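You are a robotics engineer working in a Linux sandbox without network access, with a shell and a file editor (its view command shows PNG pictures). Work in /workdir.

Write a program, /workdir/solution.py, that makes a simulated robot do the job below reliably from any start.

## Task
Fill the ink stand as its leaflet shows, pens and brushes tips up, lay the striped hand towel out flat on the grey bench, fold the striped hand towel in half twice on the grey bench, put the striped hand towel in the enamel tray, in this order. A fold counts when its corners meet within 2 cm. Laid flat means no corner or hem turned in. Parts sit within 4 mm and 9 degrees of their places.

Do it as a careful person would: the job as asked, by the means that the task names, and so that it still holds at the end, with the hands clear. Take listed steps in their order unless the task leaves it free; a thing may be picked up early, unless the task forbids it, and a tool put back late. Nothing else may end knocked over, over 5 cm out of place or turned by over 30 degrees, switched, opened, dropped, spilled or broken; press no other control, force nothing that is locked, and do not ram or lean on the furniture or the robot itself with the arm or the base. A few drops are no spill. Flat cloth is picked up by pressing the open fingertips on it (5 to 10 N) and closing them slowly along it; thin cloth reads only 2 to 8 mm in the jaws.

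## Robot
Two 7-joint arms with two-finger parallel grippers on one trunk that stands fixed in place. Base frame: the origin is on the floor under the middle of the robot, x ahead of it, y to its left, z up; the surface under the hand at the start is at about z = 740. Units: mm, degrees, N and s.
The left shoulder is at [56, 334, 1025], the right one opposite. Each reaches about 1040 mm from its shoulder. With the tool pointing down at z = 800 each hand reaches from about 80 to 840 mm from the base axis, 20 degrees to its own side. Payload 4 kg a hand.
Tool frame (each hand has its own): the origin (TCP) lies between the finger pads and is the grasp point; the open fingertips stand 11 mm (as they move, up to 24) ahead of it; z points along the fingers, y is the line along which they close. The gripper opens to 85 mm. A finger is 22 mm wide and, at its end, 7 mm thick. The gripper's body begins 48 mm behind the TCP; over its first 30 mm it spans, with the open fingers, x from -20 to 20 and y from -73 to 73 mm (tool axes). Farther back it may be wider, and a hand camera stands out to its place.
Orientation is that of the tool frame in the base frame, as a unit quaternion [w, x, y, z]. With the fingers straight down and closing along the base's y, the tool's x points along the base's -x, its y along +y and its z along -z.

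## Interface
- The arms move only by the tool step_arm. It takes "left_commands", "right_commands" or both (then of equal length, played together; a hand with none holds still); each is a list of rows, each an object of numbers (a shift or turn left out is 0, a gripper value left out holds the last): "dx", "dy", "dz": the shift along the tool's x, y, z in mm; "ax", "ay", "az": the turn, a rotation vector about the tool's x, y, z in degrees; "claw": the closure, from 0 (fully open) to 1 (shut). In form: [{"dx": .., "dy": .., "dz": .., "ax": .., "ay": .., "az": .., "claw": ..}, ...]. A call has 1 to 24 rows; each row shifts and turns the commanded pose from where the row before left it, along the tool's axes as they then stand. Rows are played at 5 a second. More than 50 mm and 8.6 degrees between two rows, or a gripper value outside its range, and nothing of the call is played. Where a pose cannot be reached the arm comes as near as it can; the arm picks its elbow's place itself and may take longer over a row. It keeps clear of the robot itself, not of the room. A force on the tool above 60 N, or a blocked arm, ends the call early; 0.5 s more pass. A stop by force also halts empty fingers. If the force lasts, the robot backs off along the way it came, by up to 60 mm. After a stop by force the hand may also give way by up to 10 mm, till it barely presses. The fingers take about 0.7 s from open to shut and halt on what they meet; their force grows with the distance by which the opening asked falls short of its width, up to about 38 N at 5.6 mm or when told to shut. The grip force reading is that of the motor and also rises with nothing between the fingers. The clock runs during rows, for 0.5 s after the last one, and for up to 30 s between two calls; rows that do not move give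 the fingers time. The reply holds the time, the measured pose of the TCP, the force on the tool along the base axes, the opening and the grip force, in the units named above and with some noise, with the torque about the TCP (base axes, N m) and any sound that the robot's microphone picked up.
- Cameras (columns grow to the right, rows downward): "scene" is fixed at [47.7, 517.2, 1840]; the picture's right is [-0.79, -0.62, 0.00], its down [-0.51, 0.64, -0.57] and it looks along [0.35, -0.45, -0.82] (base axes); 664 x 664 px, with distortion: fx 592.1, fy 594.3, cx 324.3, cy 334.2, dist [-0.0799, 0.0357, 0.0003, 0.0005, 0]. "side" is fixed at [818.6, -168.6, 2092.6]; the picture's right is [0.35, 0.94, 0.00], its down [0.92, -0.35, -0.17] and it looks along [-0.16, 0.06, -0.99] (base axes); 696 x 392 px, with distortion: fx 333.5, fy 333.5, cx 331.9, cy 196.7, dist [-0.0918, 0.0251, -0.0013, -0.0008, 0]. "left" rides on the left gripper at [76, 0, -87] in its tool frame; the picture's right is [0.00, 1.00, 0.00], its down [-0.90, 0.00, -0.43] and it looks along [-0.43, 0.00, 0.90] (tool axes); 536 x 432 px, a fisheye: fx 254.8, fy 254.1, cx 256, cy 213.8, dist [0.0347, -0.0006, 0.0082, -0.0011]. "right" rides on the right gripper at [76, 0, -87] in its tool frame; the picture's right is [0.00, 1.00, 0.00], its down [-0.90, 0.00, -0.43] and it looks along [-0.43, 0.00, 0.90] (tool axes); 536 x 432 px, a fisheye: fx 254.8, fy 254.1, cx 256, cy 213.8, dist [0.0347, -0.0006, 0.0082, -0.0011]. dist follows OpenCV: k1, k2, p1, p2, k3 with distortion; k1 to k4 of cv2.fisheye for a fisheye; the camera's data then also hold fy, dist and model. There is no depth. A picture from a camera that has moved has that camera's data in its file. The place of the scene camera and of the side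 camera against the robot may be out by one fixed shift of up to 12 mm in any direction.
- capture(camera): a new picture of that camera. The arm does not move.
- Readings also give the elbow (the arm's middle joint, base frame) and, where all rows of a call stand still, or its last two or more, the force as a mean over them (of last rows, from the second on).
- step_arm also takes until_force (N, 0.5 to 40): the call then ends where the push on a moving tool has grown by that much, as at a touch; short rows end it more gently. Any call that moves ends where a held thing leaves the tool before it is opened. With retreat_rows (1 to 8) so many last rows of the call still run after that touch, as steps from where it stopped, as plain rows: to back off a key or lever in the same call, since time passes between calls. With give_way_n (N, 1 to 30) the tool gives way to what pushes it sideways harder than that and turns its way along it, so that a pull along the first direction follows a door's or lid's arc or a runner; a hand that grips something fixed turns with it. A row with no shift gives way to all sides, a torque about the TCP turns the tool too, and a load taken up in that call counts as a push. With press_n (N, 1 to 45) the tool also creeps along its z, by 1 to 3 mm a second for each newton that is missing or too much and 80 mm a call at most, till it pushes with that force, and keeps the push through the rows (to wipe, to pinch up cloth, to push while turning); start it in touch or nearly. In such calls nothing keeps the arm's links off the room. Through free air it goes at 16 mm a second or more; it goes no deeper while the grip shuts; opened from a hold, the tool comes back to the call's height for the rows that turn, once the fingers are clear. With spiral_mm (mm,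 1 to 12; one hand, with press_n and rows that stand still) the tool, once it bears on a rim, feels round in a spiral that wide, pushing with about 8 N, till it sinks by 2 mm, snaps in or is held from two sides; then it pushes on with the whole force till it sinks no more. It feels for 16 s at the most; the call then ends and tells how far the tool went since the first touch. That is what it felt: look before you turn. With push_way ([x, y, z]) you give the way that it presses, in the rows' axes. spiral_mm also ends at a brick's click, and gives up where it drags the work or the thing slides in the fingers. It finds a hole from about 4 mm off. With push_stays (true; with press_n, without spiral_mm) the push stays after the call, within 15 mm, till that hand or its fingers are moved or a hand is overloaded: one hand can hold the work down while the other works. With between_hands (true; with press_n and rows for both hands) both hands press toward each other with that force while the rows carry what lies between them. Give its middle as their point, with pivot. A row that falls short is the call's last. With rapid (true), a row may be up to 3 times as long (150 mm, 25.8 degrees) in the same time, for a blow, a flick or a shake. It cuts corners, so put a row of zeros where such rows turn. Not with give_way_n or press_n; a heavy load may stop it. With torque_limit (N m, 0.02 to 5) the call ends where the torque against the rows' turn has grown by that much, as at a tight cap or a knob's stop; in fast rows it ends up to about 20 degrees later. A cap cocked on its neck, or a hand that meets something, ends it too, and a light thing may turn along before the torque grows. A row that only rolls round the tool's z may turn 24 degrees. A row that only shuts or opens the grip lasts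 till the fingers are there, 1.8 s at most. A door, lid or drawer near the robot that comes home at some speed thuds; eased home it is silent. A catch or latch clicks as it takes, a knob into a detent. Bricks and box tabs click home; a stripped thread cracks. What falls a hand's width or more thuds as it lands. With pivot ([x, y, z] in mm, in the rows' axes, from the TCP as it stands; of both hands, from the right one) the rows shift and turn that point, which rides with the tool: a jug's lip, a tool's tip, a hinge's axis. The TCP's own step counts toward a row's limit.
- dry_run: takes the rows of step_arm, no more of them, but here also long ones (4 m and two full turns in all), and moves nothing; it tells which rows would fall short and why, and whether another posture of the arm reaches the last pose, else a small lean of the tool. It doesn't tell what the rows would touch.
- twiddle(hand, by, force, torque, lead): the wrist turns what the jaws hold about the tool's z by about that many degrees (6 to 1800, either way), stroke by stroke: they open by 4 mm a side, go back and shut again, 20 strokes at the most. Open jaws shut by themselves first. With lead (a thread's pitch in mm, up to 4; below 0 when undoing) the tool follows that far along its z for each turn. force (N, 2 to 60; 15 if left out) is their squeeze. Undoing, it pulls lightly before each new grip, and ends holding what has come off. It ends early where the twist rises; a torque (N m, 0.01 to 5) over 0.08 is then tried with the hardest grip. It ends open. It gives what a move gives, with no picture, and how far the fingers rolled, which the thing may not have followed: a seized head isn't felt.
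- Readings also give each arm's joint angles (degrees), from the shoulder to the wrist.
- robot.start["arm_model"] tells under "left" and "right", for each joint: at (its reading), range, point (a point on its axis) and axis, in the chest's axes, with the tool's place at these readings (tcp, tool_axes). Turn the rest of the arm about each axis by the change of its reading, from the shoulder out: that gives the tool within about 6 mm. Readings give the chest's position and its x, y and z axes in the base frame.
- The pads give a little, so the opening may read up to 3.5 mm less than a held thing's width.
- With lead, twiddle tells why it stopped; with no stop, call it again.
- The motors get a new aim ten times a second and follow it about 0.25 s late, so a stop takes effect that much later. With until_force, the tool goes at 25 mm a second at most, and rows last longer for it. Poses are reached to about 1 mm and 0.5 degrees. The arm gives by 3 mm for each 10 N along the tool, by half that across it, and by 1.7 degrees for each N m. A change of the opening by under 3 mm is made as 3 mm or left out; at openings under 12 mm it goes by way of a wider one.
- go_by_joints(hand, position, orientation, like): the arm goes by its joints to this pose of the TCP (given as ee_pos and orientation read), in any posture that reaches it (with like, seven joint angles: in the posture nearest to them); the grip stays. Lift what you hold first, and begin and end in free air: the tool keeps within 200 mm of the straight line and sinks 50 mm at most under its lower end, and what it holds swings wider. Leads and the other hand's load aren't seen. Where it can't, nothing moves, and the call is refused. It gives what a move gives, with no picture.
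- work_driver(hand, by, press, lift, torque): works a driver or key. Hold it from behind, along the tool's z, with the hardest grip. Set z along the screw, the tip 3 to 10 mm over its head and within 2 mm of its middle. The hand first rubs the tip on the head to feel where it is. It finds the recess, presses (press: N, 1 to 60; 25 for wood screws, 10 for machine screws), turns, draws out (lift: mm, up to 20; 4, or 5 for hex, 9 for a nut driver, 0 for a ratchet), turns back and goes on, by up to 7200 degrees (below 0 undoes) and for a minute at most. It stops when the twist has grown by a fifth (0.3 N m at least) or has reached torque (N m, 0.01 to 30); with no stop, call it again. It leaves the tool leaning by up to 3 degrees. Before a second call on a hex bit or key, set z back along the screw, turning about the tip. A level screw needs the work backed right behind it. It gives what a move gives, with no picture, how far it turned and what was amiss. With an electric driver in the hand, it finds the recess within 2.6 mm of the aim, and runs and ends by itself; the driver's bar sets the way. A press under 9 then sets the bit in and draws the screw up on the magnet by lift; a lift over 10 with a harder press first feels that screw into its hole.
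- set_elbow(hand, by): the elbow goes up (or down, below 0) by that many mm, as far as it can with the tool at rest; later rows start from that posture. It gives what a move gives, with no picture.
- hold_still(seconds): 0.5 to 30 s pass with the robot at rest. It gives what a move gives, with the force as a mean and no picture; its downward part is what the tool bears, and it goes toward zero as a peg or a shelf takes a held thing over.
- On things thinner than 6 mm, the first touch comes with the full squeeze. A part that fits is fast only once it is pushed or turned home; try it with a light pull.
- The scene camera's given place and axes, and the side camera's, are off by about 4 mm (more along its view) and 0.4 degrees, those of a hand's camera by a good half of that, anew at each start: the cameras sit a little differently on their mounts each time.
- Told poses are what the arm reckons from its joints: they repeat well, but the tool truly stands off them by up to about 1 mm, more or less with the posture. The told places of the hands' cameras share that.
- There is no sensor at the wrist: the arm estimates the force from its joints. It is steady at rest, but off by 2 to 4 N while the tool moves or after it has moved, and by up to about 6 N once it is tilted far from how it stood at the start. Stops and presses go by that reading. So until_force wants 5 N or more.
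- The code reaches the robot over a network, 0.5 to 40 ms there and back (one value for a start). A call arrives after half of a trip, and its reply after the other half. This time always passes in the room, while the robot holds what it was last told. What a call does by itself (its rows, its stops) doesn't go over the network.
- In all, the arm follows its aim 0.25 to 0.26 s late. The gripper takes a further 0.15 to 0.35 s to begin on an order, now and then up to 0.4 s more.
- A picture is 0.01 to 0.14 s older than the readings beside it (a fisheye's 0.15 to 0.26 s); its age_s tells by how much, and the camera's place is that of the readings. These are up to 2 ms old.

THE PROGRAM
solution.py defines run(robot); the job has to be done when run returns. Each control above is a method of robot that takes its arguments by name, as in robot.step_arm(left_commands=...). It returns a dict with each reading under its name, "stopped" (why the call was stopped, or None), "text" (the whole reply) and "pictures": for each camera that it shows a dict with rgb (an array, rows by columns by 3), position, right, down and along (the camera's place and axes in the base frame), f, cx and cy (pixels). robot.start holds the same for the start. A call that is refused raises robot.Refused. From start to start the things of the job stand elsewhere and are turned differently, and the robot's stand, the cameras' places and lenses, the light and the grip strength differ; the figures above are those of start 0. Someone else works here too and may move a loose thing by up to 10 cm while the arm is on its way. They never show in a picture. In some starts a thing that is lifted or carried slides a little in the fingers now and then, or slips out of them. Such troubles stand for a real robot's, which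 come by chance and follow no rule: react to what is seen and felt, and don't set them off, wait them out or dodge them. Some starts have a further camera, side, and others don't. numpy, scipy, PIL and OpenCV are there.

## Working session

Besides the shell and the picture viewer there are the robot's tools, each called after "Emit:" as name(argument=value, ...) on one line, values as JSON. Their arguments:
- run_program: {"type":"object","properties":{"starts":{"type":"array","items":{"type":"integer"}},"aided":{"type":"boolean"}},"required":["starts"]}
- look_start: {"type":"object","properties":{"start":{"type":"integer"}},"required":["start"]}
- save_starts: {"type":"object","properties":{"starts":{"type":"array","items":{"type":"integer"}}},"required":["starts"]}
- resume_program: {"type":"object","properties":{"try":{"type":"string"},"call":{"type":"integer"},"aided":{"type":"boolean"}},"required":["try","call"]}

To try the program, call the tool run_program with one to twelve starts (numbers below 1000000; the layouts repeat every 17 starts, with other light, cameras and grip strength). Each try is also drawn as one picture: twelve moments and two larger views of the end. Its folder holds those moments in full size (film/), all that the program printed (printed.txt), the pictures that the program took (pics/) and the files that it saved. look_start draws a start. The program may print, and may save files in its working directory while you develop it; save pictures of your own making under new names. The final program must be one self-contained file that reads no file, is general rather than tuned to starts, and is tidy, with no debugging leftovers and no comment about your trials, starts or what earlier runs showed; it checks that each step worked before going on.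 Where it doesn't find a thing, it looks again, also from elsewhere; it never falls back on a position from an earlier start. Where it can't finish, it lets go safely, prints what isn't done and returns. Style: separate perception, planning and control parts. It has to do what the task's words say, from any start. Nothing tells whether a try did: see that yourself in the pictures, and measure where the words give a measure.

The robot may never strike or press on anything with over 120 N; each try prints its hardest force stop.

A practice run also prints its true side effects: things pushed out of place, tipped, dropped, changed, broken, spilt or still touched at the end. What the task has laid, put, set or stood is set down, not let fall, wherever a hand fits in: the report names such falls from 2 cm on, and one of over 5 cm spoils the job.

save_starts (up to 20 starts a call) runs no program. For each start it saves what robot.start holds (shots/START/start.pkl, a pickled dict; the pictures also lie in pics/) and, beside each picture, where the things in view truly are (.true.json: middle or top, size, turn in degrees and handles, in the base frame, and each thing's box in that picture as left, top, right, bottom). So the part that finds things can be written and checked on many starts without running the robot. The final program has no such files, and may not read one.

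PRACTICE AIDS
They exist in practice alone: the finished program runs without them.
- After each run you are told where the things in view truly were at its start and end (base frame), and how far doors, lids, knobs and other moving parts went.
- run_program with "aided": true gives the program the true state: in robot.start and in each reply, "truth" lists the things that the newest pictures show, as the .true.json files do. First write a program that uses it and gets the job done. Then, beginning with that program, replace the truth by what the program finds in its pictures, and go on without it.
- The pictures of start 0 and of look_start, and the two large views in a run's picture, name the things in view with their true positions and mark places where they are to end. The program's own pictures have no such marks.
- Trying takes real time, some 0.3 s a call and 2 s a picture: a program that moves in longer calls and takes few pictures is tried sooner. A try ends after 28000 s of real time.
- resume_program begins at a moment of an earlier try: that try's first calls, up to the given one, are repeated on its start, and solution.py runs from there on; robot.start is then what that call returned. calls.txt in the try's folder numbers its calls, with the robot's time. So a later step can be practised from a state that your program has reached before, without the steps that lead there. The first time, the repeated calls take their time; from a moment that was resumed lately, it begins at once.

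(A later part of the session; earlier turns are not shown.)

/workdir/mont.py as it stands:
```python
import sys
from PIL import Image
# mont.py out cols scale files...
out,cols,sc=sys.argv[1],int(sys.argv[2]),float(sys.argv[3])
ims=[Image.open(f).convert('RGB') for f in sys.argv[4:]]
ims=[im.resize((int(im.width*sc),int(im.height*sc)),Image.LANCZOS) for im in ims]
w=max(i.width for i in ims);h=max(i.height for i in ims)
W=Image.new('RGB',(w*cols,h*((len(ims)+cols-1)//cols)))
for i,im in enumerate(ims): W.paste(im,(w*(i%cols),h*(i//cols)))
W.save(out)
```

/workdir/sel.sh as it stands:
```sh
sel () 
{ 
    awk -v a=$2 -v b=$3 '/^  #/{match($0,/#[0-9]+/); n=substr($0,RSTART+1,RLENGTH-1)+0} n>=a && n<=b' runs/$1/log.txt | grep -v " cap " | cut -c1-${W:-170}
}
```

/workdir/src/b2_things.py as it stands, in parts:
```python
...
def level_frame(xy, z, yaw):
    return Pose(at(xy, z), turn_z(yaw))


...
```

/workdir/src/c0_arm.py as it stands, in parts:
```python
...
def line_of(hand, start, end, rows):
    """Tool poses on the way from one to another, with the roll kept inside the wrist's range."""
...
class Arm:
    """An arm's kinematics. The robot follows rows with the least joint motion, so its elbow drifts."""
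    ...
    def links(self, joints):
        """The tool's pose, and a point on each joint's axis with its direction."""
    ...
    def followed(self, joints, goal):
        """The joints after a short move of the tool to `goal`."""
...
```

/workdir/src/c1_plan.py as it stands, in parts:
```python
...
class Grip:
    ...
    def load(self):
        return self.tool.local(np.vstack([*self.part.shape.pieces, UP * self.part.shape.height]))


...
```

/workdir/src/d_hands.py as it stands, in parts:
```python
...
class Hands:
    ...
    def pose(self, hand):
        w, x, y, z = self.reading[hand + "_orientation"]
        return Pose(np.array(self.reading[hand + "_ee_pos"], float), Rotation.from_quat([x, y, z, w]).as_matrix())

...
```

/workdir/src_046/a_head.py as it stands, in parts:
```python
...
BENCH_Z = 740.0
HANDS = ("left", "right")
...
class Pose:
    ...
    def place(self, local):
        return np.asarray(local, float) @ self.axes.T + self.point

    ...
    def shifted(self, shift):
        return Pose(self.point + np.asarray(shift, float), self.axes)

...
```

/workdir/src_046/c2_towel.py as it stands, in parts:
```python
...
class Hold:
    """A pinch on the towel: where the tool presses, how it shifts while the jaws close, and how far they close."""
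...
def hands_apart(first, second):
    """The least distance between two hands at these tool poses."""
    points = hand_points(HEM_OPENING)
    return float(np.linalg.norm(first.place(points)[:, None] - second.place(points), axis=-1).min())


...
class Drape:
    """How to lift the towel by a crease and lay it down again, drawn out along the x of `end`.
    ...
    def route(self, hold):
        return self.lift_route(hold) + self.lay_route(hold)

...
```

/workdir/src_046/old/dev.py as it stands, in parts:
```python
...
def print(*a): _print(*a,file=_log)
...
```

```bash
cd /workdir && ls runs/046_start24 | head -50 | tr '\n' ' '; ls runs/046_start24/film; grep -n "^ *45[0-3]" runs/046_start24/calls.txt | cut -c1-300; python3 mont.py v/a.jpg 4 0.8 runs/046_start24/i342.jpg runs/046_start19/i360.jpg runs/046_start19/i397.jpg runs/046_start19/i417.jpg runs/046_start26/i308.jpg runs/046_start26/i336.jpg runs/046_start26/i424.jpg runs/046_start26/i525.jpg
```

```text
calls.txt cap004.pkl cap006.pkl cap010.pkl cap024.pkl cap026.pkl cap030.pkl cap033.pkl cap037.pkl cap040.pkl cap043.pkl cap047.pkl cap050.pkl cap062.pkl cap065.pkl cap072.pkl cap081.pkl cap084.pkl cap092.pkl cap099.pkl cap102.pkl cap109.pkl cap116.pkl cap119.pkl cap126.pkl cap133.pkl cap136.pkl cap147.pkl cap151.pkl cap160.pkl cap163.pkl cap173.pkl cap177.pkl cap184.pkl cap187.pkl cap197.pkl cap207.pkl cap210.pkl cap219.pkl cap232.pkl cap235.pkl cap242.pkl cap246.pkl cap256.pkl cap259.pkl cap269.pkl cap273.pkl cap282.pkl cap285.pkl cap289.pkl 00_0s.png
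01_36s.png
02_73s.png
03_114s.png
04_167s.png
05_233s.png
06_323s.png
07_451s.png
08_622s.png
09_731s.png
10_856s.png
11_1001s.png
450:450 802.3 s step_arm
451:451 803.8 s step_arm
452:452 806.4 s step_arm
453:453 811.7 s step_arm
```

View /workdir/v/a.jpg

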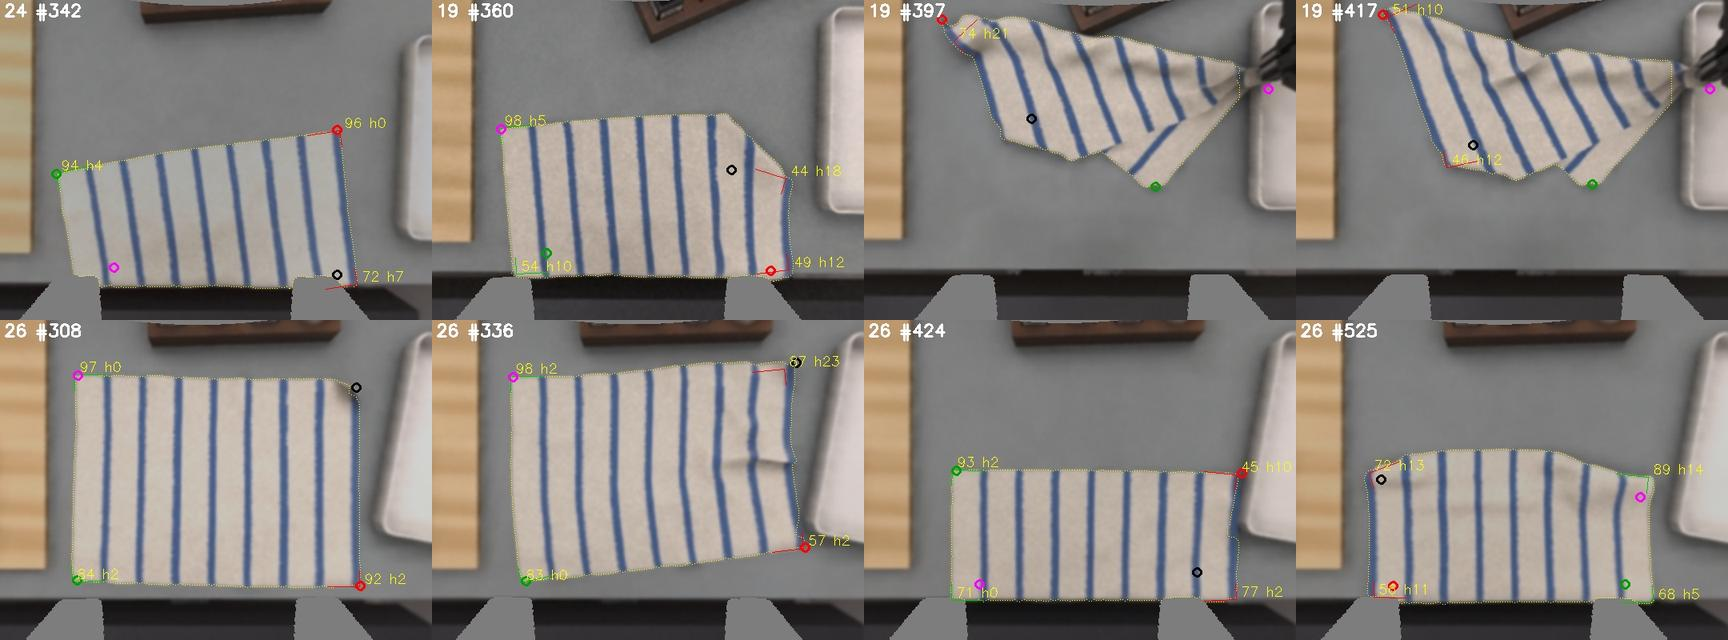

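```bash
cd /workdir && for d in runs/02[3-9]_* runs/03*_* ; do n=$(grep -c 'meet' $d/log.txt 2>/dev/null); if [ "${n:-0}" -gt 0 ]; then echo "== $d"; grep '^\*' $d/log.txt | grep 'meet\|took' | grep -v 'fold plan\|fold laid' | tail -n 4 | cut -c3-190; fi; done 2>/dev/null | tail -n 70; cat src/x4.py src/x6.py; cat var.txt
```

```text
#104 t226 fold seen area 0.55 0.9 253.4 201.1 98.1 meet [25 43 35 33  8 10] | open 0.25 top 42 z [5 5 5 6]
#109 t238 took {'right': (3.1, None)} r->c1:166 | open 0.26 top 43 z [6 8 6 7]
#110 t239 fold hangs meet [23 51 45 28  5 22] | open 0.26 top 37 z [5 6 5 6]
== runs/025_start32
hangs w4.5 tip [ -1  49 235] [28  1 39] [ 4 19 39] [ 9 25 31] [11 29 35] meet [32 10 29  6 31 12] top 249 0.1
contact w3.9 tip [-50  49 166] [-77  -3   1] [-106   14    3] [-109   22    2] [-102   28    1] meet [40  8 34  8 40 14] top 179 0.13
laid w3.9 tip [100  51  18] [-75   0   1] [-94  28   3] [-100   35    3] [-94  38   1] meet [43  8 35  7 43 10] top 27 0.27
free w25.2 tip [134  50  94] [-75   0   1] [-95  28   3] [-100   35    3] [-94  38   1] meet [43  7 35  7 43 10] top 24 0.27
== runs/026_start32
start w85.1 tip [ -7 -73 224] [180 -66   2] [-174  -64    3] [-181  -64    1] [176 -62   1] meet [  5   7 354 357 361 350] top 5 0.52
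== runs/027_start32
turned w2.5 tip [-150   75  246] [-161  113   59] [-121   94   52] [-127   87   43] [-130   91   46] meet [39 12 44  5 45 11] top 260 0.11
edge w2.5 tip [-64  26 189] [-107   95   12] [-41  69   1] [-126   84   20] [-127   84   22] meet [24 88 71  2 23 89] top 204 0.14
laid w2.5 tip [ 70 -52  13] [-86  77   1] [-42  68   1] [-91  58   1] [-93  56   3] meet [21 49 44  3 19 51] top 40 0.24
free w22.4 tip [ 92 -52  88] [-86  76   1] [-42  68   1] [-91  58   1] [-93  57   3] meet [20 49 44  3 18 51] top 40 0.25
== runs/028_start32
down w2.5 tip [ -47 -215  127] [ -43 -192  -67] [ -18 -177  -66] [ -28 -189  -77] [ -36 -194  -74] meet [10 19 29  9 18 26] top 136 0.09
edge w2.5 tip [  -2 -215  127] [ -14 -199  -65] [  -6 -174  -66] [  -9 -188  -77] [ -13 -196  -73] meet [ 8 18 26  9 17 24] top 137 0.09
laid w2.8 tip [ 68 -52  12] [-107   56    6] [-95  67   1] [-106   60    3] [-108   55    5] meet [ 1 12 16  5  5 17] top 27 0.26
free w21.6 tip [ 90 -51  86] [-107   56    6] [-95  67   1] [-106   60    3] [-108   55    5] meet [ 1 12 16  5  5 17] top 26 0.27
== runs/029_start32
turned w0.0 tip [ -45 -311  198] [ 44 130   5] [ 56 133   1] [ 45 131   3] [ 45 124   5] meet [ 6 11 13  7  2 14] top 14 0.26
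edge w0.0 tip [   0 -311  104] [ 44 130   5] [ 56 133   1] [ 45 131   3] [ 45 124   5] meet [ 6 11 13  7  2 14] top 14 0.26
laid w0.0 tip [89  1 12] [-133  440    1] [-121  443   -3] [-132  441   -1] [-132  434    1] meet [ 6 11 13  7  2 14] top 14 0.26
free w22.1 tip [112   0  87] [-133  440    1] [-121  443   -3] [-132  441   -1] [-132  434    1] meet [ 6 11 13  7  2 14] top 14 0.26
== runs/030_start32
pinched w3.6 tip [171  -9   9] [31 34  5] [45 46  1] [27 35  1] [29 28  4] meet [ 6 21 18  7  5 24] top 44 0.22
#35 t235 took {'right': (3.6, None)} r->c1:138 | open 0.22 top 44 z [5 1 1 4]
#38 t238 fold hangs meet [21 26 24 40 27 22] | open 0.07 top 200 z [39 15 25 26]
free w49.6 tip [48 -1 80] [-91  51   5] [-108   56    1] [-93  84   1] [-100   33    5] meet [20 31 18 51 33 24] top 34 0.28
== runs/031_start32
#40 t247 fold pushed meet [ 4 11 21 15 15 21] | open 0.27 top 18 z [8 1 2 4]
#50 t261 fold held 3.1 meet [ 1 12 21 14 13 22] | open 0.26 top 26 z [5 1 2 4]
#51 t264 fold hangs meet [ 10  99 116  16  20 112] | open 0.08 top 217 z [189  73 172 185]
free w25.2 tip [93  0 92] [72 65  1] [-34  88   9] [57 74  2] [71 65  3] meet [  2  92 108  16  17 107] top 43 0.31
== runs/032_start32
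after w36.1 tip [-38 -35  25] [-85  80   1] [146  77   3] [157  76   1] [-106   57    1] meet [ 30  11 231 263 242 252] top 21 0.38
after w50.4 tip [ 38 -31  32] [-93  82   1] [146  77   3] [160  76   1] [-116   61    1] meet [ 31  14 239 276 253 262] top 29 0.4
after w36.1 tip [-115  -39   33] [-104   80    2] [146  77   3] [160  76   1] [-126   58    1] meet [ 31  14 250 286 264 272] top 31 0.41
after w62.4 tip [114 -39  29] [-103   80    1] [148  73   3] [162  70   1] [-126   58    1] meet [ 31  14 251 288 265 274] top 33 0.42
== runs/034_start46
#160 t450 took {'left': (4.9, None), 'right': (10.5, None)} l->c3:142 r->c3:179 | open 0.45 top 34 z [ 1  4  7 20]
#161 t455 fold hangs meet [41 19 26 47 21 56] | open 0.09 top 211 z [27 27 42 51]
#169 t473 fold seen area 0.28 [355.5 -52.5] 0.0 190.0 152.0 87.3 meet [31 23 21 27 15 45] | open 0.29 top 21 z [ 1  2  1 20]
#181 t493 took {'right': (4.3, (78.0, -1.0))} r->c3:156 | open 0.25 top 35 z [ 1  2  1 19]
== runs/035_start32
#100 t357 took {'left': (2.5, (78.0, 1.0))} l->c1:18 | open 0.47 top 52 z [ 1  1 10 14]
#123 t403 took {'left': (2.5, (78.0, 1.0))} l->c2:18 | open 0.44 top 52 z [1 3 1 6]
#148 t454 took {'left': (2.8, (38.0, 1.0)), 'right': (2.8, (36.0, 1.0))} l->c2:1 r->c0:78 | open 0.27 top 46 z [ 1  1 14  1]
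#173 t506 took {'left': (2.5, (48.0, 1.0)), 'right': (2.5, (52.0, -1.0))} l->c1:29 r->c3:19 | open 0.24 top 36 z [7 1 1 1]
== runs/036_start32
start w85.1 tip [149 -72 313] [24 94  1] [26 87  1] [  22 -170    1] [  25 -161    3] meet [255 257   7   9 264 248] top 7 0.54
#22 t249 fold hangs meet [17  3  5 18  5 19] x [-45 -47 -48 -56] | open 0.07 top 170 z [43 40 39 56]
#29 t265 fold seen area 0.26 [381.5 -34. ] 0.0 178.0 136.0 97.2 meet [ 6  4  7 13  8 12] x [28 22 20 33] | open 0.26 top 11 z [1 2 4 5]
end w85.1 tip [ 20 -36 225] [28 51  1] [22 46  2] [20 50  4] [33 51  5] meet [ 6  4  7 13  8 12] top 11 0.26
== runs/037_start32
start w85.1 tip [ 47 -36 226] [24 94  1] [26 87  1] [  22 -170    1] [  25 -161    3] meet [255 257   7   9 264 248] top 7 0.54
#10 t229 fold hangs meet [62 47 24  9 64 43] x [ 14  -2 -19 -24] | open 0.12 top 168 z [  1   1 -38 -30]
#14 t236 fold seen area 0.00 None None None None meet [231 228  31  69 259 203] x [-125 -110   41   60] | open 0.39 top -667 z [-685 -688 -729 -738]
end w84.8 tip [ 20 -38 225] [-125  -29 -685] [-110  -57 -688] [  41 -223 -729] [  60 -157 -738] meet [231 228  31  69 259 203] top -667 0.39
== runs/038_start32
end w85.1 tip [ 20 -37 223] [27 50  1] [23 45  2] [20 49  4] [38 53  5] meet [12  5  6 18  7 17] top 13 0.27
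#28 t265 fold seen area 0.20 [335.  -32.9] 0.0 179.0 105.0 96.1 meet [23  5  5 22  6 22] x [-13 -16 -19 -20] | open 0.23 top 11 z [-30 -29 -30  -8]
#33 t276 fold held 11.2 meet [27 13  5 19 18 24] x [-21 -23 -26 -30] | open 0.23 top 26 z [-30 -30 -27  -8]
#34 t282 fold hangs meet [191  82 203 258 161 335] x [163 -17  25 235] | open 0.37 top 176 z [  3 -67   2 153]
== runs/039_start32
#40 t292 fold seen area 0.26 [361.3 -31.1] 0.0 183.0 144.0 89.8 meet [24  5  8 31  7 30] x [ 6  1 -1 30] | open 0.27 top 23 z [1 3 4 6]
#43 t300 fold under meet [23  4  7 30  7 29] x [ 1 -4 -6 24] | open 0.27 top 22 z [1 3 4 6]
#44 t302 fold held 3.1 meet [25  4  7 31  7 31] x [ -5 -10 -12  19] | open 0.27 top 23 z [1 3 4 6]
#48 t308 fold seen area 0.26 [366.5 -31. ] 6.6 183.9 145.5 89.1 meet [26  5  8 33  7 32] x [ 1 -4 -6 26] | open 0.27 top 23 z [1 3 4 6]
def experiment(robot):
    W,work=begin(robot); H=W.hands; scene=W.scene; front=scene.front; F=Folder(work); R=lambda:Relief(scene)
    G=level_frame((front,0),BENCH_Z,0.); tell('start',G); c=corners()
    P=F.outline(c.mean(0)+[60,-89,0]); tray=scene.tray
    for n,v0 in enumerate(V):
        v={**dict(inset=45,tilt=25.,op=80.,to=[55.],lean=55.,depth=20.,rop=36.,mid=64.,press=9.),**v0}; log('*',v0)
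        E=level_frame(P.frame.place([P.depth/2-v['mid'],-P.breadth/2,0]),BENCH_Z,P.frame.yaw)
        S=level_frame(E.point,BENCH_Z,E.yaw-90.)
        L=Hold('left',None,v['op'],np.zeros(2),True,None,v['tilt']); L.tool=L.pose(E,0.,v['inset'],10.+0.19*v['tilt'])
        Rh=Hold('right',None,v['rop'],np.zeros(2)); th=np.radians(v['lean'])
        def lower(x,z,op): return Rh.pose(S,x,0.,z+7*np.sin(th),(v['lean'],0.)).shifted(S.axes@[-np.cos(th),0,np.sin(th)]*op/2)
        under=lower(-v['depth'],1.5,v['rop'])
        log('* apart',np.linalg.norm(L.tool.place(hand_points(v['to'][-1]))[:,None]-under.place(hand_points(v['rop'])),axis=-1).min())
        if n==0:
            W.reach('right',lower(30,12,85).shifted([-60,0,0]),R(),opening=85.)
            W.reach('left',L.tool.shifted(UP*40),R(),opening=v['op'])
        else: H.move('left',L.tool.shifted(UP*15),opening=v['op'])
        pw=(L.tool.axes.T@-UP).tolist()
        H.move('left',L.tool.shifted(-UP*8),until_force=10.); H.stay(['left'],5,press_n=v['press'],push_way=pw); last=v['op']
        for to in v['to']:
            k=int((last-to)/6)+1; H.play({'left':[H.aim['left']]*k},np.linspace(last,to,k+1)[1:],press_n=v['press'],push_way=pw); last=to; tell('arched %.1f'%H.opening('left'),G); snap('a%d_%d'%(n,100-to),'right')
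        if v.get('free'):
            H.stay(['left'],1,opening=to+8); H.move('left',H.aim['left'].shifted(UP*50)); H.forget_press(['left']); tell('free',G); snap('a%d_free'%n,'right'); break
        H.play({'left':[H.aim['left']]*7},np.linspace(last,v['op'],8)[1:],press_n=7.,push_way=pw); H.move('left',H.aim['left'].shifted(UP*25)); H.forget_press(['left']); tell('unarched',G)
def run(robot):
    global SPY
    import time
    SPY=robot=Spy(robot); W=robot.worker=Worker(robot); H=W.hands; arm=H.arms['right']; R=Relief(None)
    log('* wall',time.time()%10000)
    W.reach('left',W.PARKED['left'],R); W.reach('right',W.PARKED['right'],R)
    def go(j,like=True):
        pose=arm.links(j)[0]; x,y,z,w=Rotation.from_matrix(pose.axes).as_quat().tolist(); j0=H.joints('right')
        mid=[arm.links(j0+(j-j0)*s)[0].point for s in np.linspace(0,1,11)]
        try:
            r=robot.r.go_by_joints(hand='right',position=pose.point.tolist(),orientation=[w,x,y,z],**({'like':list(map(float,j))} if like else {})); H.reading={**H.reading,**r}; H.aim['right']=H.pose('right'); res='ok %s'%H.joints('right')
        except robot.Refused as e: res='REFUSED'
        log('*',j0,'->',j,'z',int(mid[0][2]),int(min(m[2] for m in mid)),int(mid[-1][2]),res); return res!='REFUSED'
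    z=1040
    A=Pose(np.array([400.,-123,z]),tool_axes(-90,(0,-50))); B=Pose(np.array([470.,-132,z]),tool_axes(0))
    sw=[20,5,35,-12,20,5][START%6]
    a=arm.posture(A,sw,-1.); b=arm.posture(B,20.,1.)
    if START%2: H.stay(['right'],3,opening=12.7)
    j=H.joints('right')
    for s in (.25,.5,.75,1): go(j+(a-j)*s)
    j=H.joints('right')
    if not go((j+b)/2): go((j+b)/2,False); 
    j=H.joints('right')
    for s in (.2,.4,.6,.8,1): go(j+(b-j)*s)
    log('* wall',time.time()%10000)
[{}]
```

```bash
cd /workdir && . ./sel.sh; W=200 sel 046_start24 500 519; W=220 sel 046_start24 422 430; python3 mont.py v/a.jpg 4 0.8 runs/046_start24/i500.jpg runs/046_start24/i513.jpg runs/046_start17/i520.jpg runs/046_start17/i534.jpg; cat tl.py
```

```text
* #500 t925 inspect left area 0.51 C0.94 h0 f50 c2:1 S0.94 h0 f78 c0:1 | open 0.5 top 50 z [ 1 12  1 35]
  #501 t929 L 16 [309.1 -95.6 802.9] w44.0 g0 F [ 1.3 -0.1  0.4]  
  #502 t931 L 1 [309.5 -94.9 767.7] w44.0 g0 F [2.4 0.7 0.1] {'until_force': 10.0} 
  #503 t933 L 5 [309.8 -95.6 764.7] w44.8 g2 F [2.3 1.1 8.9] {'press_n': 9.0} 
  #504 t936 L 8 [307.9 -96.5 767.1] w0.0 g15 F [-1.  -0.1  9. ] {'press_n': 9.0} 
  #505 t937 L 1 [309.5 -94.7 775.1] w0.0 g15 F [ 1.3 -1.2 -1.5]  
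* #505 t937 took {'left': (0.0, (50.0, -1.0))} l->c1:52 | open 0.5 top 50 z [ 1  9  1 35]
  #506 t938 L 2 [309.5 -94.8 775.1] w30.0 g0 F [ 1.3 -1.2 -1.5]  
  #507 t940 L 4 [309.5 -95.9 864.9] w30.0 g0 F [-0.2  0.8 -1.9]  
  #508 t943 L 14 [ 288.1 -140.   987.8] w85.2 g0 F [ 0.7 -0.9 -2.1]  
  #511 t945 L 2 [ 288.5 -229.8  986.3] w85.2 g0 F [ 2.1 -1.6  0.1]  
* #513 t946 inspect left area 0.50 C0.97 h0 f78 c2:1 S0.94 h0 f78 c0:2 | open 0.5 top 50 z [ 1  9  1 35]
  #514 t951 L 17 [ 330.8 -107.1  802.8] w44.0 g0 F [ 0.4 -0.2  1.3]  
  #515 t953 L 1 [ 330.4 -107.5  768.3] w44.0 g0 F [ 2.2 -0.4  0.8] {'until_force': 10.0} 
  #516 t954 L 5 [ 331.2 -108.1  764.8] w44.8 g2 F [ 0.8 -0.5  9.2] {'press_n': 9.0} 
  #517 t958 L 8 [ 329.5 -108.9  767. ] w0.0 g16 F [-0.9 -0.8  9.4] {'press_n': 9.0} 
  #518 t959 L 1 [ 330.1 -107.7  774.9] w0.0 g16 F [ 0.9 -1.1 -0.1]  
* #518 t959 took {'left': (0.0, (78.0, -1.0))} l->c2:51 | open 0.49 top 50 z [ 1  8  1 35]
  #519 t960 L 2 [ 330.1 -107.8  774.9] w30.0 g0 F [ 0.9 -1.2 -0.1]  
* #422 t740 fold seen area 0.50 [ 307.  -211.3] -0.3 262.0 179.1 97.4 meet [256 255   7   7 262 249] x [23 22 22 24] | open 0.54 top 10 z [2 1 4 8]
* #422 t740 fold plan [7.0, 7.0] 40.0 [ 332.  -208.5] 0.0 23.2 meet [256 255   7   7 262 249] x [23 22 22 24] | open 0.54 top 10 z [2 1 4 8]
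* strain right 40.22 -2.46 [-21.6   38.7  -59.15 114.61  35.54  55.55 -56.71]
  #423 t744 go_by_joints right [-21.6  38.7 -59.1 114.6  35.5  55.6 -56.7] [-20.9  37.9 -57.8 114.6  34.3  54.8 -55.6] None
  #424 t745 R 1 [ 377.3 -211.8  844.4] w50.0 g0 F [0.  1.2 0.2]  
* strain left 3.34 -2.76 [ 86.05  43.94  17.91  78.75  -6.73  56.81 -69.3 ]
  #425 t750 go_by_joints left [ 30.1  25.4   9.5  86.1  -3.5  68.3 -11.1] [ 29.2  25.4   8.4  86.   -3.3  68.3 -11.1] None
  #426 t754 go_by_joints left [ 86.   43.9  17.9  78.8  -6.7  56.8 -69.3] [ 85.4  43.8  16.6  78.8  -5.6  56.6 -70.2] None
  #427 t755 L 1 [ 229.9 -211.2  844.6] w50.4 g0 F [-0.1  0.7 -1.3]  
  #428 t758 L 2 [ 229.1 -210.5  769.3] w50.4 g0 F [ 0.9 -0.7  1.1] {'until_force': 10.0} 
  #428 t758 R 2 [ 377.1 -211.8  769.2] w50.0 g0 F [1.1 2.2 0.1] {'until_force': 10.0} 
  #429 t760 L 5 [ 230.7 -212.7  763.7] w50.8 g0 F [ 0.4 -0.2  7.9] {'press_n': 9.0} 
  #429 t760 R 5 [ 376.3 -211.5  763.2] w50.8 g2 F [1.6 0.8 7.9] {'press_n': 9.0} 
  #430 t765 L 7 [ 231.5 -214.7  767.1] w10.0 g16 F [ 0.6 -0.4  9.3] {'press_n': 9.0} 
  #430 t765 R 7 [ 377.1 -211.3  766.5] w2.8 g9 F [ 0.1 -0.4 11.1] {'press_n': 9.0} 
import glob,pickle,json,os,sys,re
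from PIL import Image
for _f in ['a_head']+sorted(os.path.basename(f)[:-3] for f in glob.glob('/workdir/src/[bc][0-9]*.py')): exec(compile(open('/workdir/src/%s.py'%_f).read(),_f,'exec'))
np.set_printoptions(precision=2,suppress=True,linewidth=220)
def caps(run,start):
    d='/workdir/runs/%03d_start%d/'%(run,start)
    P=sorted(f for f in glob.glob(d+'pics/*.png') if '/000_' not in f); C=sorted(glob.glob(d+'cap*.pkl'),key=lambda f:int(re.findall(r'cap(\d+)',f)[0]))
    P=sorted(P,key=lambda f:int(os.path.basename(f).split('_')[0]))[-len(C):] if C else []
    out=[]
    for p,c in zip(P,C):
        r=pickle.load(open(c,'rb')); r['file']=p; r['hand']=p.split('_')[-1][:-4]; r['n']=int(re.findall(r'cap(\d+)',c)[0]); r['T']={t['name']:t for t in r['truth'] or []}; out.append(r)
    return out
def mkview(r,bench=None,mount=None):
    pic=json.load(open(r['file'].replace('.png','.json'))); pic['rgb']=np.array(Image.open(r['file']).convert('RGB')); h=r['hand']
    w,x,y,z=r[h+'_orientation']
    v=View(pic,Pose(np.array(r[h+'_ee_pos']),Rotation.from_quat([x,y,z,w]).as_matrix()),r[h+'_gripper_width'],r.get('mount') if mount is None else mount,r.get('bench') if bench is None else bench); v.rec=r; return v
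def views(run,start,want=None):
    B={}; out=[]
    for r in caps(run,start):
        if r['hand'] not in HANDS: continue
        if want and r['hand'] in B and not want(r): continue
        v=mkview(r,B.get(r['hand'])); B.setdefault(r['hand'],v.bench_tone)
        if not want or want(r): out.append(v)
    return out
def tone_rgb(t):
    g=t[...,0]-(t[...,1]+t[...,2])/3; return np.uint8(np.clip(np.exp(np.stack([g+t[...,1],g,g+t[...,2]],-1))*125,0,255))
def show(ims,out='/workdir/v/a.png',cols=4,flip=False):
    ims=[i[::-1,::-1] if flip else i for i in ims]
    h=max(i.shape[0] for i in ims); w=max(i.shape[1] for i in ims); W=np.zeros((h*((len(ims)+cols-1)//cols),w*cols,3),np.uint8)
    for k,i in enumerate(ims): W[k//cols*h:k//cols*h+i.shape[0],k%cols*w:k%cols*w+i.shape[1]]=i
    Image.fromarray(W).save(out)
S13=[0,1,2,3,4,7,8,10,12,13,14,16]
def rawview(png,opening=85.0):
    pic=json.load(open(png.replace('.png','.json'))); pic['rgb']=np.array(Image.open(png).convert('RGB'))
    C=np.array([pic['right'],pic['down'],pic['along']]).T; M=np.array([[0,1,0],[-.9026,0,-.4305],[-.4305,0,.9026]]).T; R=C@M.T
    return View(pic,Pose(np.array(pic['position'])-R@CAMERA_MOUNT,R),opening)
def draw(C,corners,truth=None,size=None):
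    im=np.ascontiguousarray(tone_rgb(C.plan.tones)); P=C.plan; q=lambda p:tuple(int(round(a)) for a in P.cells(p))
    for p in C.outline()[::2]: im[q(p)[1],q(p)[0]]=(255,255,0)
    for c in corners:
        col=(255,0,0) if c.striped else (0,200,0)
        cv2.line(im,q(c.point),q(c.point+c.long*40),col,2); cv2.line(im,q(c.point),q(c.point+c.short*20),col,2)
    if truth is not None:
        for i,p in enumerate(truth): cv2.circle(im,q(C.view.on_level(C.view.project(np.array(p)),P.z)),4,[(255,0,0),(0,160,0),(255,0,255),(0,0,0)][i],1)
    im=np.ascontiguousarray(im[::-1,::-1]); H,W=im.shape[:2]
    for c in corners: u,v=q(c.point); cv2.putText(im,'%d h%d'%(c.score*100,c.height),(W-u+5,H-v-5),0,0.45,(255,255,0),1)
    return im
```

View /workdir/v/a.jpg

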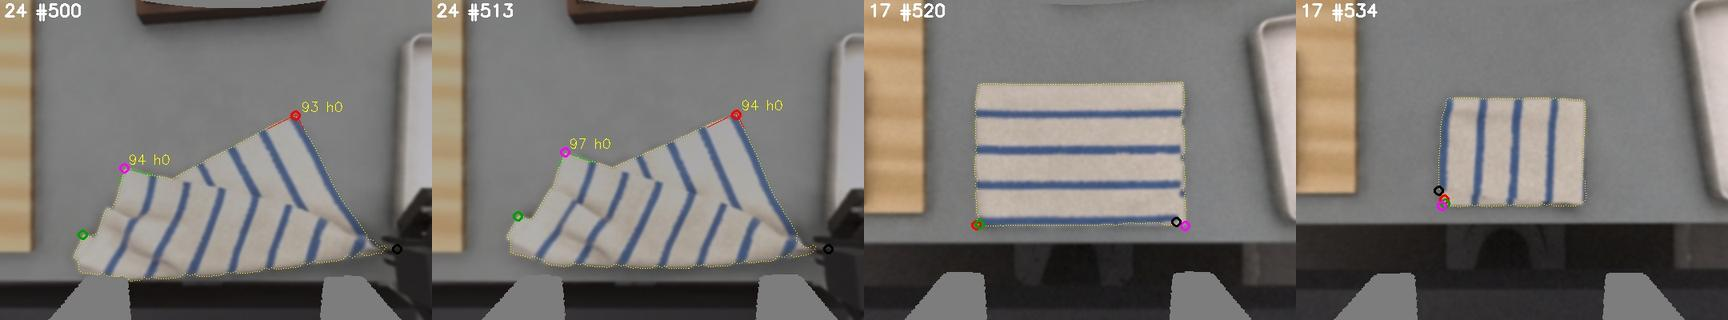

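```bash
cd /workdir && cat > k7.py <<'EOF'
from tl import *
st=pickle.load(open('shots/7/start.pkl','rb')); A={h:Arm(st,h) for h in HANDS}
front=196.; edge=level_frame((front,-208.5),BENCH_Z,0.)
half=level_frame((307,-211.3),BENCH_Z,-0.3); span=177-13-22
crease=level_frame(half.place([179.1/2-22-span/2,0,0]),BENCH_Z,89.7)
def hold_at(hand,tilt):
    h=Hold(hand,None,50.,np.zeros(2),hand=='left',None,tilt,3.3); h.tool=h.pose(crease,0.,span/2,5.7); return h
H=[hold_at('left',7.),hold_at('right',7.)]
D=Drape(crease,edge.shifted([134,0,0]),span-2,114,40.,edge,50.)
J={'left':np.array([85.4,43.8,16.6,78.8,-5.6,56.6,-70.2]),'right':np.array([-20.9,37.9,-57.8,114.6,34.3,54.8,-55.6])}
last={h.hand:h.tool for h in H}
def segs(h,j):
    t,p,_=A[h].links(j); k=[p[1],p[3],p[5],t.place([0,0,-100])]
    return [np.linspace(a,b,20) for a,b in zip(k,k[1:])],p
for w in zip(*[D.route(h) for h in H]):
    for h,g in zip(HANDS,w):
        for q in line_of(h,last[h],g,3): J[h]=A[h].followed(J[h],q)
        last[h]=g
    (a,pa),(b,pb)=segs('left',J['left']),segs('right',J['right'])
    print(w[0].point.round(),[[int(np.linalg.norm(x[:,None]-y,axis=-1).min()) for y in b] for x in a[1:]],'Lw',pa[5].round(),'Re',pb[3].round(),'Rw',pb[5].round(), 'apart',round(hands_apart(*w)))
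EOF
python3 k7.py; grep -n "def swing_route" -B12 -A32 src/c1_plan.py; grep -n "def hand_points" -A22 src/*.py | cut -d- -f3- | head -40
```

```text
[ 231. -211.  920.] [[178, 191, 219], [175, 191, 170]] Lw [ 193. -211. 1227.] Re [ 255. -433. 1384.] Rw [ 414. -212. 1227.] apart 31
[ 199. -179.  920.] [[248, 214, 219], [219, 214, 170]] Lw [ 181. -125. 1224.] Re [ 220. -407. 1406.] Rw [ 385. -211. 1224.] apart 31
[ 180. -154.  919.] [[309, 221, 219], [248, 219, 170]] Lw [ 214.  -67. 1214.] Re [ 200. -394. 1417.] Rw [ 370. -224. 1214.] apart 31
[ 170. -138.  918.] [[345, 221, 219], [266, 219, 170]] Lw [ 272.  -55. 1198.] Re [ 181. -395. 1423.] Rw [ 356. -260. 1198.] apart 31
[ 164. -136.  916.] [[349, 221, 219], [265, 219, 170]] Lw [ 327.  -98. 1177.] Re [ 157. -402. 1428.] Rw [ 326. -319. 1177.] apart 31
[ 164. -136.  824.] [[338, 221, 219], [288, 219, 170]] Lw [ 327.  -98. 1085.] Re [ 273. -432. 1373.] Rw [ 326. -319. 1085.] apart 31
[ 209. -136.  824.] [[363, 221, 219], [315, 219, 170]] Lw [ 372.  -98. 1085.] Re [ 286. -435. 1364.] Rw [ 371. -319. 1085.] apart 31
[ 241. -136.  816.] [[379, 221, 219], [340, 219, 170]] Lw [ 404.  -98. 1076.] Re [ 304. -437. 1351.] Rw [ 403. -319. 1076.] apart 31
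[ 261. -136.  797.] [[389, 221, 219], [361, 219, 170]] Lw [ 424.  -98. 1057.] Re [ 327. -438. 1332.] Rw [ 424. -319. 1057.] apart 31
[ 325. -136.  789.] [[429, 221, 219], [411, 219, 170]] Lw [ 523.  -98. 1024.] Re [ 379. -438. 1277.] Rw [ 523. -319. 1024.] apart 31
[ 345. -136.  775.] [[435, 221, 219], [425, 219, 170]] Lw [ 543.  -98. 1010.] Re [ 393. -436. 1260.] Rw [ 543. -319. 1010.] apart 31
79-    return BENCH_Z + 22.0 - min(relief.clearance(pose, points) for pose in across)
80-
81-
82-@dataclass
83-class Swing:
84-    """A crossing by the joints, and the strain on the way up to it and down from it."""
85-    leaving: Pose
86-    arrival: Pose
87-    joints: np.ndarray
88-    strain: float
89-
90-
91:def swing_route(arm, joints, start, goals, level, relief, points):
92-    """A way by the joints from above `start` to above the first goal, into the posture that suits all goals best."""
93-    for higher in (0.0, 30.0, 65.0, 110.0, 170.0):
94-        leaving, arrival = (pose.at_height(max(pose.point[2], level + higher)) for pose in (start, goals[0]))
95-        first = joints
96-        for pose in path_through(arm.hand, [start, leaving]):
97-            first = arm.followed(first, pose)
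98-        last, strain = arm.best_posture(first, [arrival] + path_through(arm.hand, [arrival, *goals]), relief.wall)
99-        swing = [arm.links(first + (last - first) * share)[0] for share in np.linspace(0.0, 1.0, 30)]
100-        if min(relief.clearance(pose, points) for pose in swing) > 20.0:
101-            return Swing(leaving, arrival, last, strain)
102-    return None
103-
104-
105-def camera_above(hand, point, height, facing, tilt=0.0):
106-    """The tool pose that puts its camera this high over a point, the wrist leaning away from the camera by `tilt`."""
107-    axes = tool_axes(facing, -tilt * way(facing))
108-    return Pose(at(point, BENCH_Z + height) - axes @ CAMERA_MOUNT, axes)
109-
110-
111-def viewpoint(hand, relief, point, height, facing=None, tilts=(0.0, 15.0, -12.0, 28.0), load=None):
112-    """A tool pose that is in reach and clear of things, with the camera over a point; None if there is none."""
113-    points = hand_points(85.0) if load is None else np.vstack([hand_points(20.0), load])
114-    if facing is None:
115-        facing = heading(at(point, 0.0) - shoulder(hand))
116-    for higher in (0.0, 50.0, 100.0, 160.0):
117-        for turned in (0.0, 40.0, -40.0, 80.0, -80.0, 115.0, -115.0):
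118-            for tilt in tilts:
119-                pose = camera_above(hand, point, height + higher, facing + turned, tilt)
120-                if reachable(hand, pose) and relief.clearance(pose, points) > 20.0:
121-                    return pose
122-    return None
123-
src/c1_plan.py:5:def hand_points(opening):
    """Points on the outside of a hand and its camera, in the tool frame."""
    half, tip = opening / 2, FINGER_REACH - 13.0 * (opening / 85.0) ** 3
    finger = np.vstack([box_points((-11, half, tip - 38), (11, half + 7, tip), 3),
                        box_points((-15, half, tip - 62), (15, half + 26, tip - 42), 3),
                        box_points((-20, 10, -78), (20, 50 + half * 0.55, -52), 3)])
    body = [ring_points(radius, z, 10) for radius, z in ((39, -85), (40, -110), (44, -140), (46, -180), (46, -230), (50, -300))]
    return np.vstack([finger, finger * [1, -1, 1], *body, CAMERA_MOUNT + box_points((-21, -21, -26), (21, 21, 14), 3)])


class Relief:
    """A height map of all that the hands have to keep clear of; before the first survey, a cautious guess."""

    CELL = 4.0

    def __init__(self, scene, without=None, towel=True):
        self.plan = plan = Plan([], (60.0, -1000.0), (1150.0, 760.0), BENCH_Z, self.CELL)
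        if scene is None:
            self.heights, self.wall = BENCH_Z + np.where(plan.xy[..., 0] < 640.0, 190.0, 290.0), -650.0
            return
        bench = scene.resample(scene.bench, plan)
        known = np.zeros(bench.shape, bool)
        heights = np.full(bench.shape, BENCH_Z, np.float32)
```

View /workdir/runs/046_start24/film/09_731s.png

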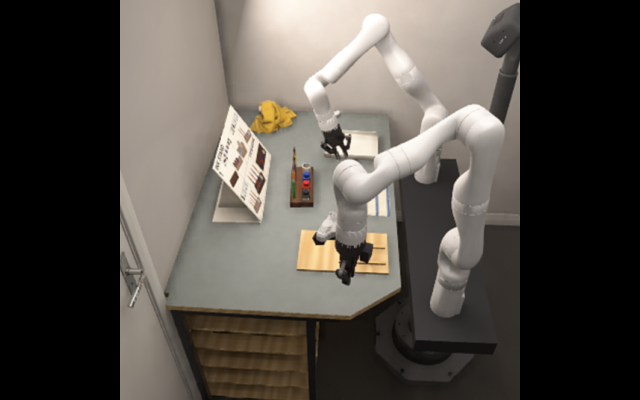

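```bash
cd /workdir && ls runs/046_start24 | grep -v '^cap\|^i[0-9]'; cat runs/046_start24/printed.txt | head; grep -h "passed its limit" runs/0[2-4]*/log.txt | cut -c1-200 | head -20; grep -l "passed its limit" runs/0[2-4]*/log.txt; cat src/b3_scene.py; sed -n 28,80p src/c1_plan.py
```

```text
calls.txt
film
film.png
log.txt
pics
printed.txt
solution.py
  #452 t806 L 24 [ 222.  -202.6  919.4] w4.8 g4 F [ 0.8  0.6 -1.2]  in row 11 (right hand): the force on the tool passed its limit at 60 N (the readin
  #452 t806 R 24 [ 366.7 -216.6  920.8] w5.2 g4 F [ 1.2  0.4 -1. ]  in row 11 (right hand): the force on the tool passed its limit at 60 N (the readin
runs/046_start24/log.txt
@dataclass
class Scene:
    """What is known of the bench: from a survey, and from closer looks since."""
    plan: Plan
    bench: np.ndarray
    bare: np.ndarray
    front: float
    leaflet: Pose
    behind: np.ndarray
    stand: Pose
    board: Pose
    board_size: np.ndarray
    tray: Pose
    towel: np.ndarray = None
    spots: dict = field(default_factory=dict)
    seated: set = field(default_factory=set)

    def resample(self, mask, plan):
        return self.plan.values(mask, plan.xy) > 0.5

    def furniture(self, plan, tray=True):
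        """Mask in another plan of all that cannot be the towel on the bench."""
        mask = ~self.resample(self.bench & ~self.behind, plan)
        if self.board is not None:
            mask |= plan.inside(footprint(self.board, self.board_size + 4.0)) & ~coloured(plan, "stripe") & (plan.tones[..., 2] < -0.15)
        if tray and self.tray is not None:
            mask |= plan.inside(footprint(self.tray, TRAY_SIZE + 14.0))
        return mask

    def floor_under(self, xy):
        for frame, size, z in ((self.stand, STAND_SIZE, STAND_TOP), (self.board, self.board_size, BOARD_TOP), (self.tray, TRAY_SIZE, TRAY_FLOOR)):
            if frame is not None and (np.abs(frame.local(at(xy, 0.0))[:2]) < size / 2).all():
                return z
        return BENCH_Z

    def towel_middle(self):
        return None if self.towel is None else self.plan.xy[self.towel].mean(0)

    def towel_seen(self, cloth):
        """Where the towel lay before, the bench is bare now."""
        if self.towel is not None:
            self.bare |= grown(self.towel, 8) & self.bench
        mask = cloth.plan.values(cloth.mask, self.plan.xy) > 0.5
        self.towel = mask if mask.any() else None

    def towel_moved(self, place):
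        """Till it is seen again, the towel is taken to lie about a place."""
        if self.towel is not None:
            self.bare |= grown(self.towel, 8) & self.bench
        self.towel = self.plan.inside(footprint(place, (200.0, 260.0)))

    def seat_of(self, part, turned=0.0):
        return level_frame(self.stand.place(at(part.seat, 0.0)), SEAT_Z, self.stand.yaw + turned)


SURVEY_LOW, SURVEY_HIGH = (150.0, -860.0), (1000.0, 580.0)


def find_bench(plan, before):
    """The mask of the bench's top and the x of its front edge, which things may hide in part."""
    grey = opened(closed(coloured(plan, "bench"), 2), 6)
    bench = hull_of(blobs(grey, 1)[0]) if before is None else grown(before.bench, 4)
    columns = (grey & bench).any(0) & (np.abs(plan.xy[0, :, 1] - plan.xy[bench][:, 1].mean()) < 450.0)
    front = float(np.percentile(plan.xy[(grey & bench)[:, columns].argmax(0), 0, 0], 30))
    return (bench if before is None else before.bench) & (plan.xy[..., 0] >= front), front


def read_scene(views, before):
    """Make a Scene from views that cover the bench. A stand or tray that is covered now is taken to be where it was `before`."""
    plan = Plan(views, SURVEY_LOW, SURVEY_HIGH, BENCH_Z + 20.0, 2.0)
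    ground = Plan(views, SURVEY_LOW, SURVEY_HIGH, BENCH_Z, 2.0)
    bench, front = find_bench(ground, before)
    leaflet, behind = find_leaflet(plan)
    board, board_size = find_board(plan)
    shaded = (np.abs(plan.tones[..., 1:]) < 0.06).all(-1) & (plan.tones[..., 0] < 0.15) & (plan.tones[..., 0] > -0.4)
    scene = Scene(plan, bench, closed(shaded & plan.seen, 3) & bench, front, leaflet, behind, find_stand(plan, behind),
                  board, board_size, find_tray(plan, behind | ~grown(bench, 20)))
    if before is not None:
        scene.stand, scene.tray, scene.seated = scene.stand or before.stand, scene.tray or before.tray, before.seated
    scene.towel = find_towel(plan, scene.furniture(plan))
    for part in PARTS:
        if part not in scene.seated:
            scene.spots[part] = loose_spots(part, views, scene, SURVEY_LOW, SURVEY_HIGH)
    return scene


def loose_spots(part, views, scene, low, high):
    """Places on the bench where a part may be; those on the stand or the towel come last."""
    spots = part_spots(part, views, low, high, lambda plan: ~scene.resample(shrunk(scene.bench, 5) & ~scene.behind, plan))
    inner = shrunk(scene.towel, 8) if scene.towel is not None else np.zeros_like(scene.bench)

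    def doubt(spot):
        return (scene.floor_under(spot) == STAND_TOP) + float(scene.plan.values(inner, spot))

    return sorted(spots, key=doubt)


def shows_seated(view, scene, part):
    """Whether the part shows where its seat would put it."""
    seat = scene.seat_of(part)
    if part.shape is POT:
        found = fit_pot([view], seat.point[:2], (SEAT_Z,))
        return found is not None and distance(found.point, seat.point) < 5.0
    points = np.outer(np.arange(60.0, 101.0, 4.0), UP) if part.shape is PEN else ring_points(6.0, BOTTLE.height)
    pixels = view.project(seat.place(points))
    light, red, blue = view.sample(view.tones, pixels).T
    if part.colour == "black":
        return bool(np.mean((np.abs(red - 0.03) < 0.1) & (light < 0.0)) > 0.7)
    return bool(view.sample(grown(coloured(view, part.colour), 1).astype(np.float32), pixels).mean() > 0.6)



        def add(mask, top):
            heights[mask] = np.maximum(heights, top)[mask]
            known[grown(mask, 14 / self.CELL)] = True

        if scene.board is not None:
            add(plan.inside(footprint(scene.board, scene.board_size)), BOARD_TOP)
        if scene.tray is not None:
            floor = plan.inside(footprint(scene.tray, TRAY_SIZE - 30.0))
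            add(floor, TRAY_FLOOR)
            add(plan.inside(footprint(scene.tray, TRAY_SIZE + 6.0)) & ~floor, TRAY_TOP)
        if scene.stand is not None:
            add(plan.inside(footprint(scene.stand, STAND_SIZE + 4.0)), STAND_TOP)
            for part in scene.seated - {without}:
                seat = scene.seat_of(part)
                if part.shape is BOTTLE:
                    add(plan.inside(footprint(seat, (32.0, 32.0))), SEAT_Z + 39.0)
                add(plan.near(seat.point, {BOTTLE: 12.0, POT: 19.0, PEN: 10.0}[part.shape]), SEAT_Z + part.shape.height)
        for part, spots in scene.spots.items():
            if part.shape is not PEN and spots and part not in scene.seated:
                add(plan.near(spots[0], 27.0), BENCH_Z if part is without else scene.floor_under(spots[0]) + part.shape.height)
        if scene.towel is not None:
            cloth = scene.resample(scene.towel, plan)
            rise = np.minimum(85.0, 15.0 + 2.0 * self.CELL * ndimage.distance_transform_edt(cloth))
            add(cloth, BENCH_Z + rise * towel)
        if scene.leaflet is not None:
            local = scene.leaflet.local(np.dstack([plan.xy, heights]))
            add((local[..., 0] > -5.0) & (local[..., 0] < 280.0) & (np.abs(local[..., 1]) < 225.0), BENCH_Z + np.minimum(2.05 * (local[..., 0] + 5.0), 275.0))
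        add(opened(shrunk(bench, 3) & scene.resample(scene.plan.seen & ~scene.bare, plan) & ~known, 2), BENCH_Z + 50.0)
        self.wall = float(plan.xy[bench][:, 1].min())
        heights[plan.xy[..., 1] < self.wall + 30.0] = 2000.0
        self.heights = heights
        free = bench & (heights < BENCH_Z + 1.0) & scene.resample(scene.plan.seen, plan)
        self.room = (ndimage.distance_transform_edt(free) * self.CELL).astype(np.float32)

    def clearance(self, pose, points):
        """The least height of these tool points above what lies under them."""
        world = pose.place(points)
        cells = np.clip(np.round((world[:, :2] - self.plan.low) / self.CELL).astype(int), 0, np.array(self.heights.shape) - 1)
        return float((world[:, 2] - self.heights[cells[:, 0], cells[:, 1]]).min())

    def free_places(self, room, cost, count=150):
        """Bare places of the bench with so much room around them, the cheapest first."""
        places, rooms = self.plan.xy[::4, ::4].reshape(-1, 2), self.room[::4, ::4].ravel()
        places, rooms = places[rooms >= room], rooms[rooms >= room]
        return places[np.argsort(cost(places, rooms))][:count]


def crossing_level(hand, start, goal, relief, points):
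    """The height at which a hand can go straight from above one pose to above another."""
    across = path_through(hand, [start.at_height(BENCH_Z), start.at_height(BENCH_Z), goal.at_height(BENCH_Z)], 8.0)
    return BENCH_Z + 22.0 - min(relief.clearance(pose, points) for pose in across)
```

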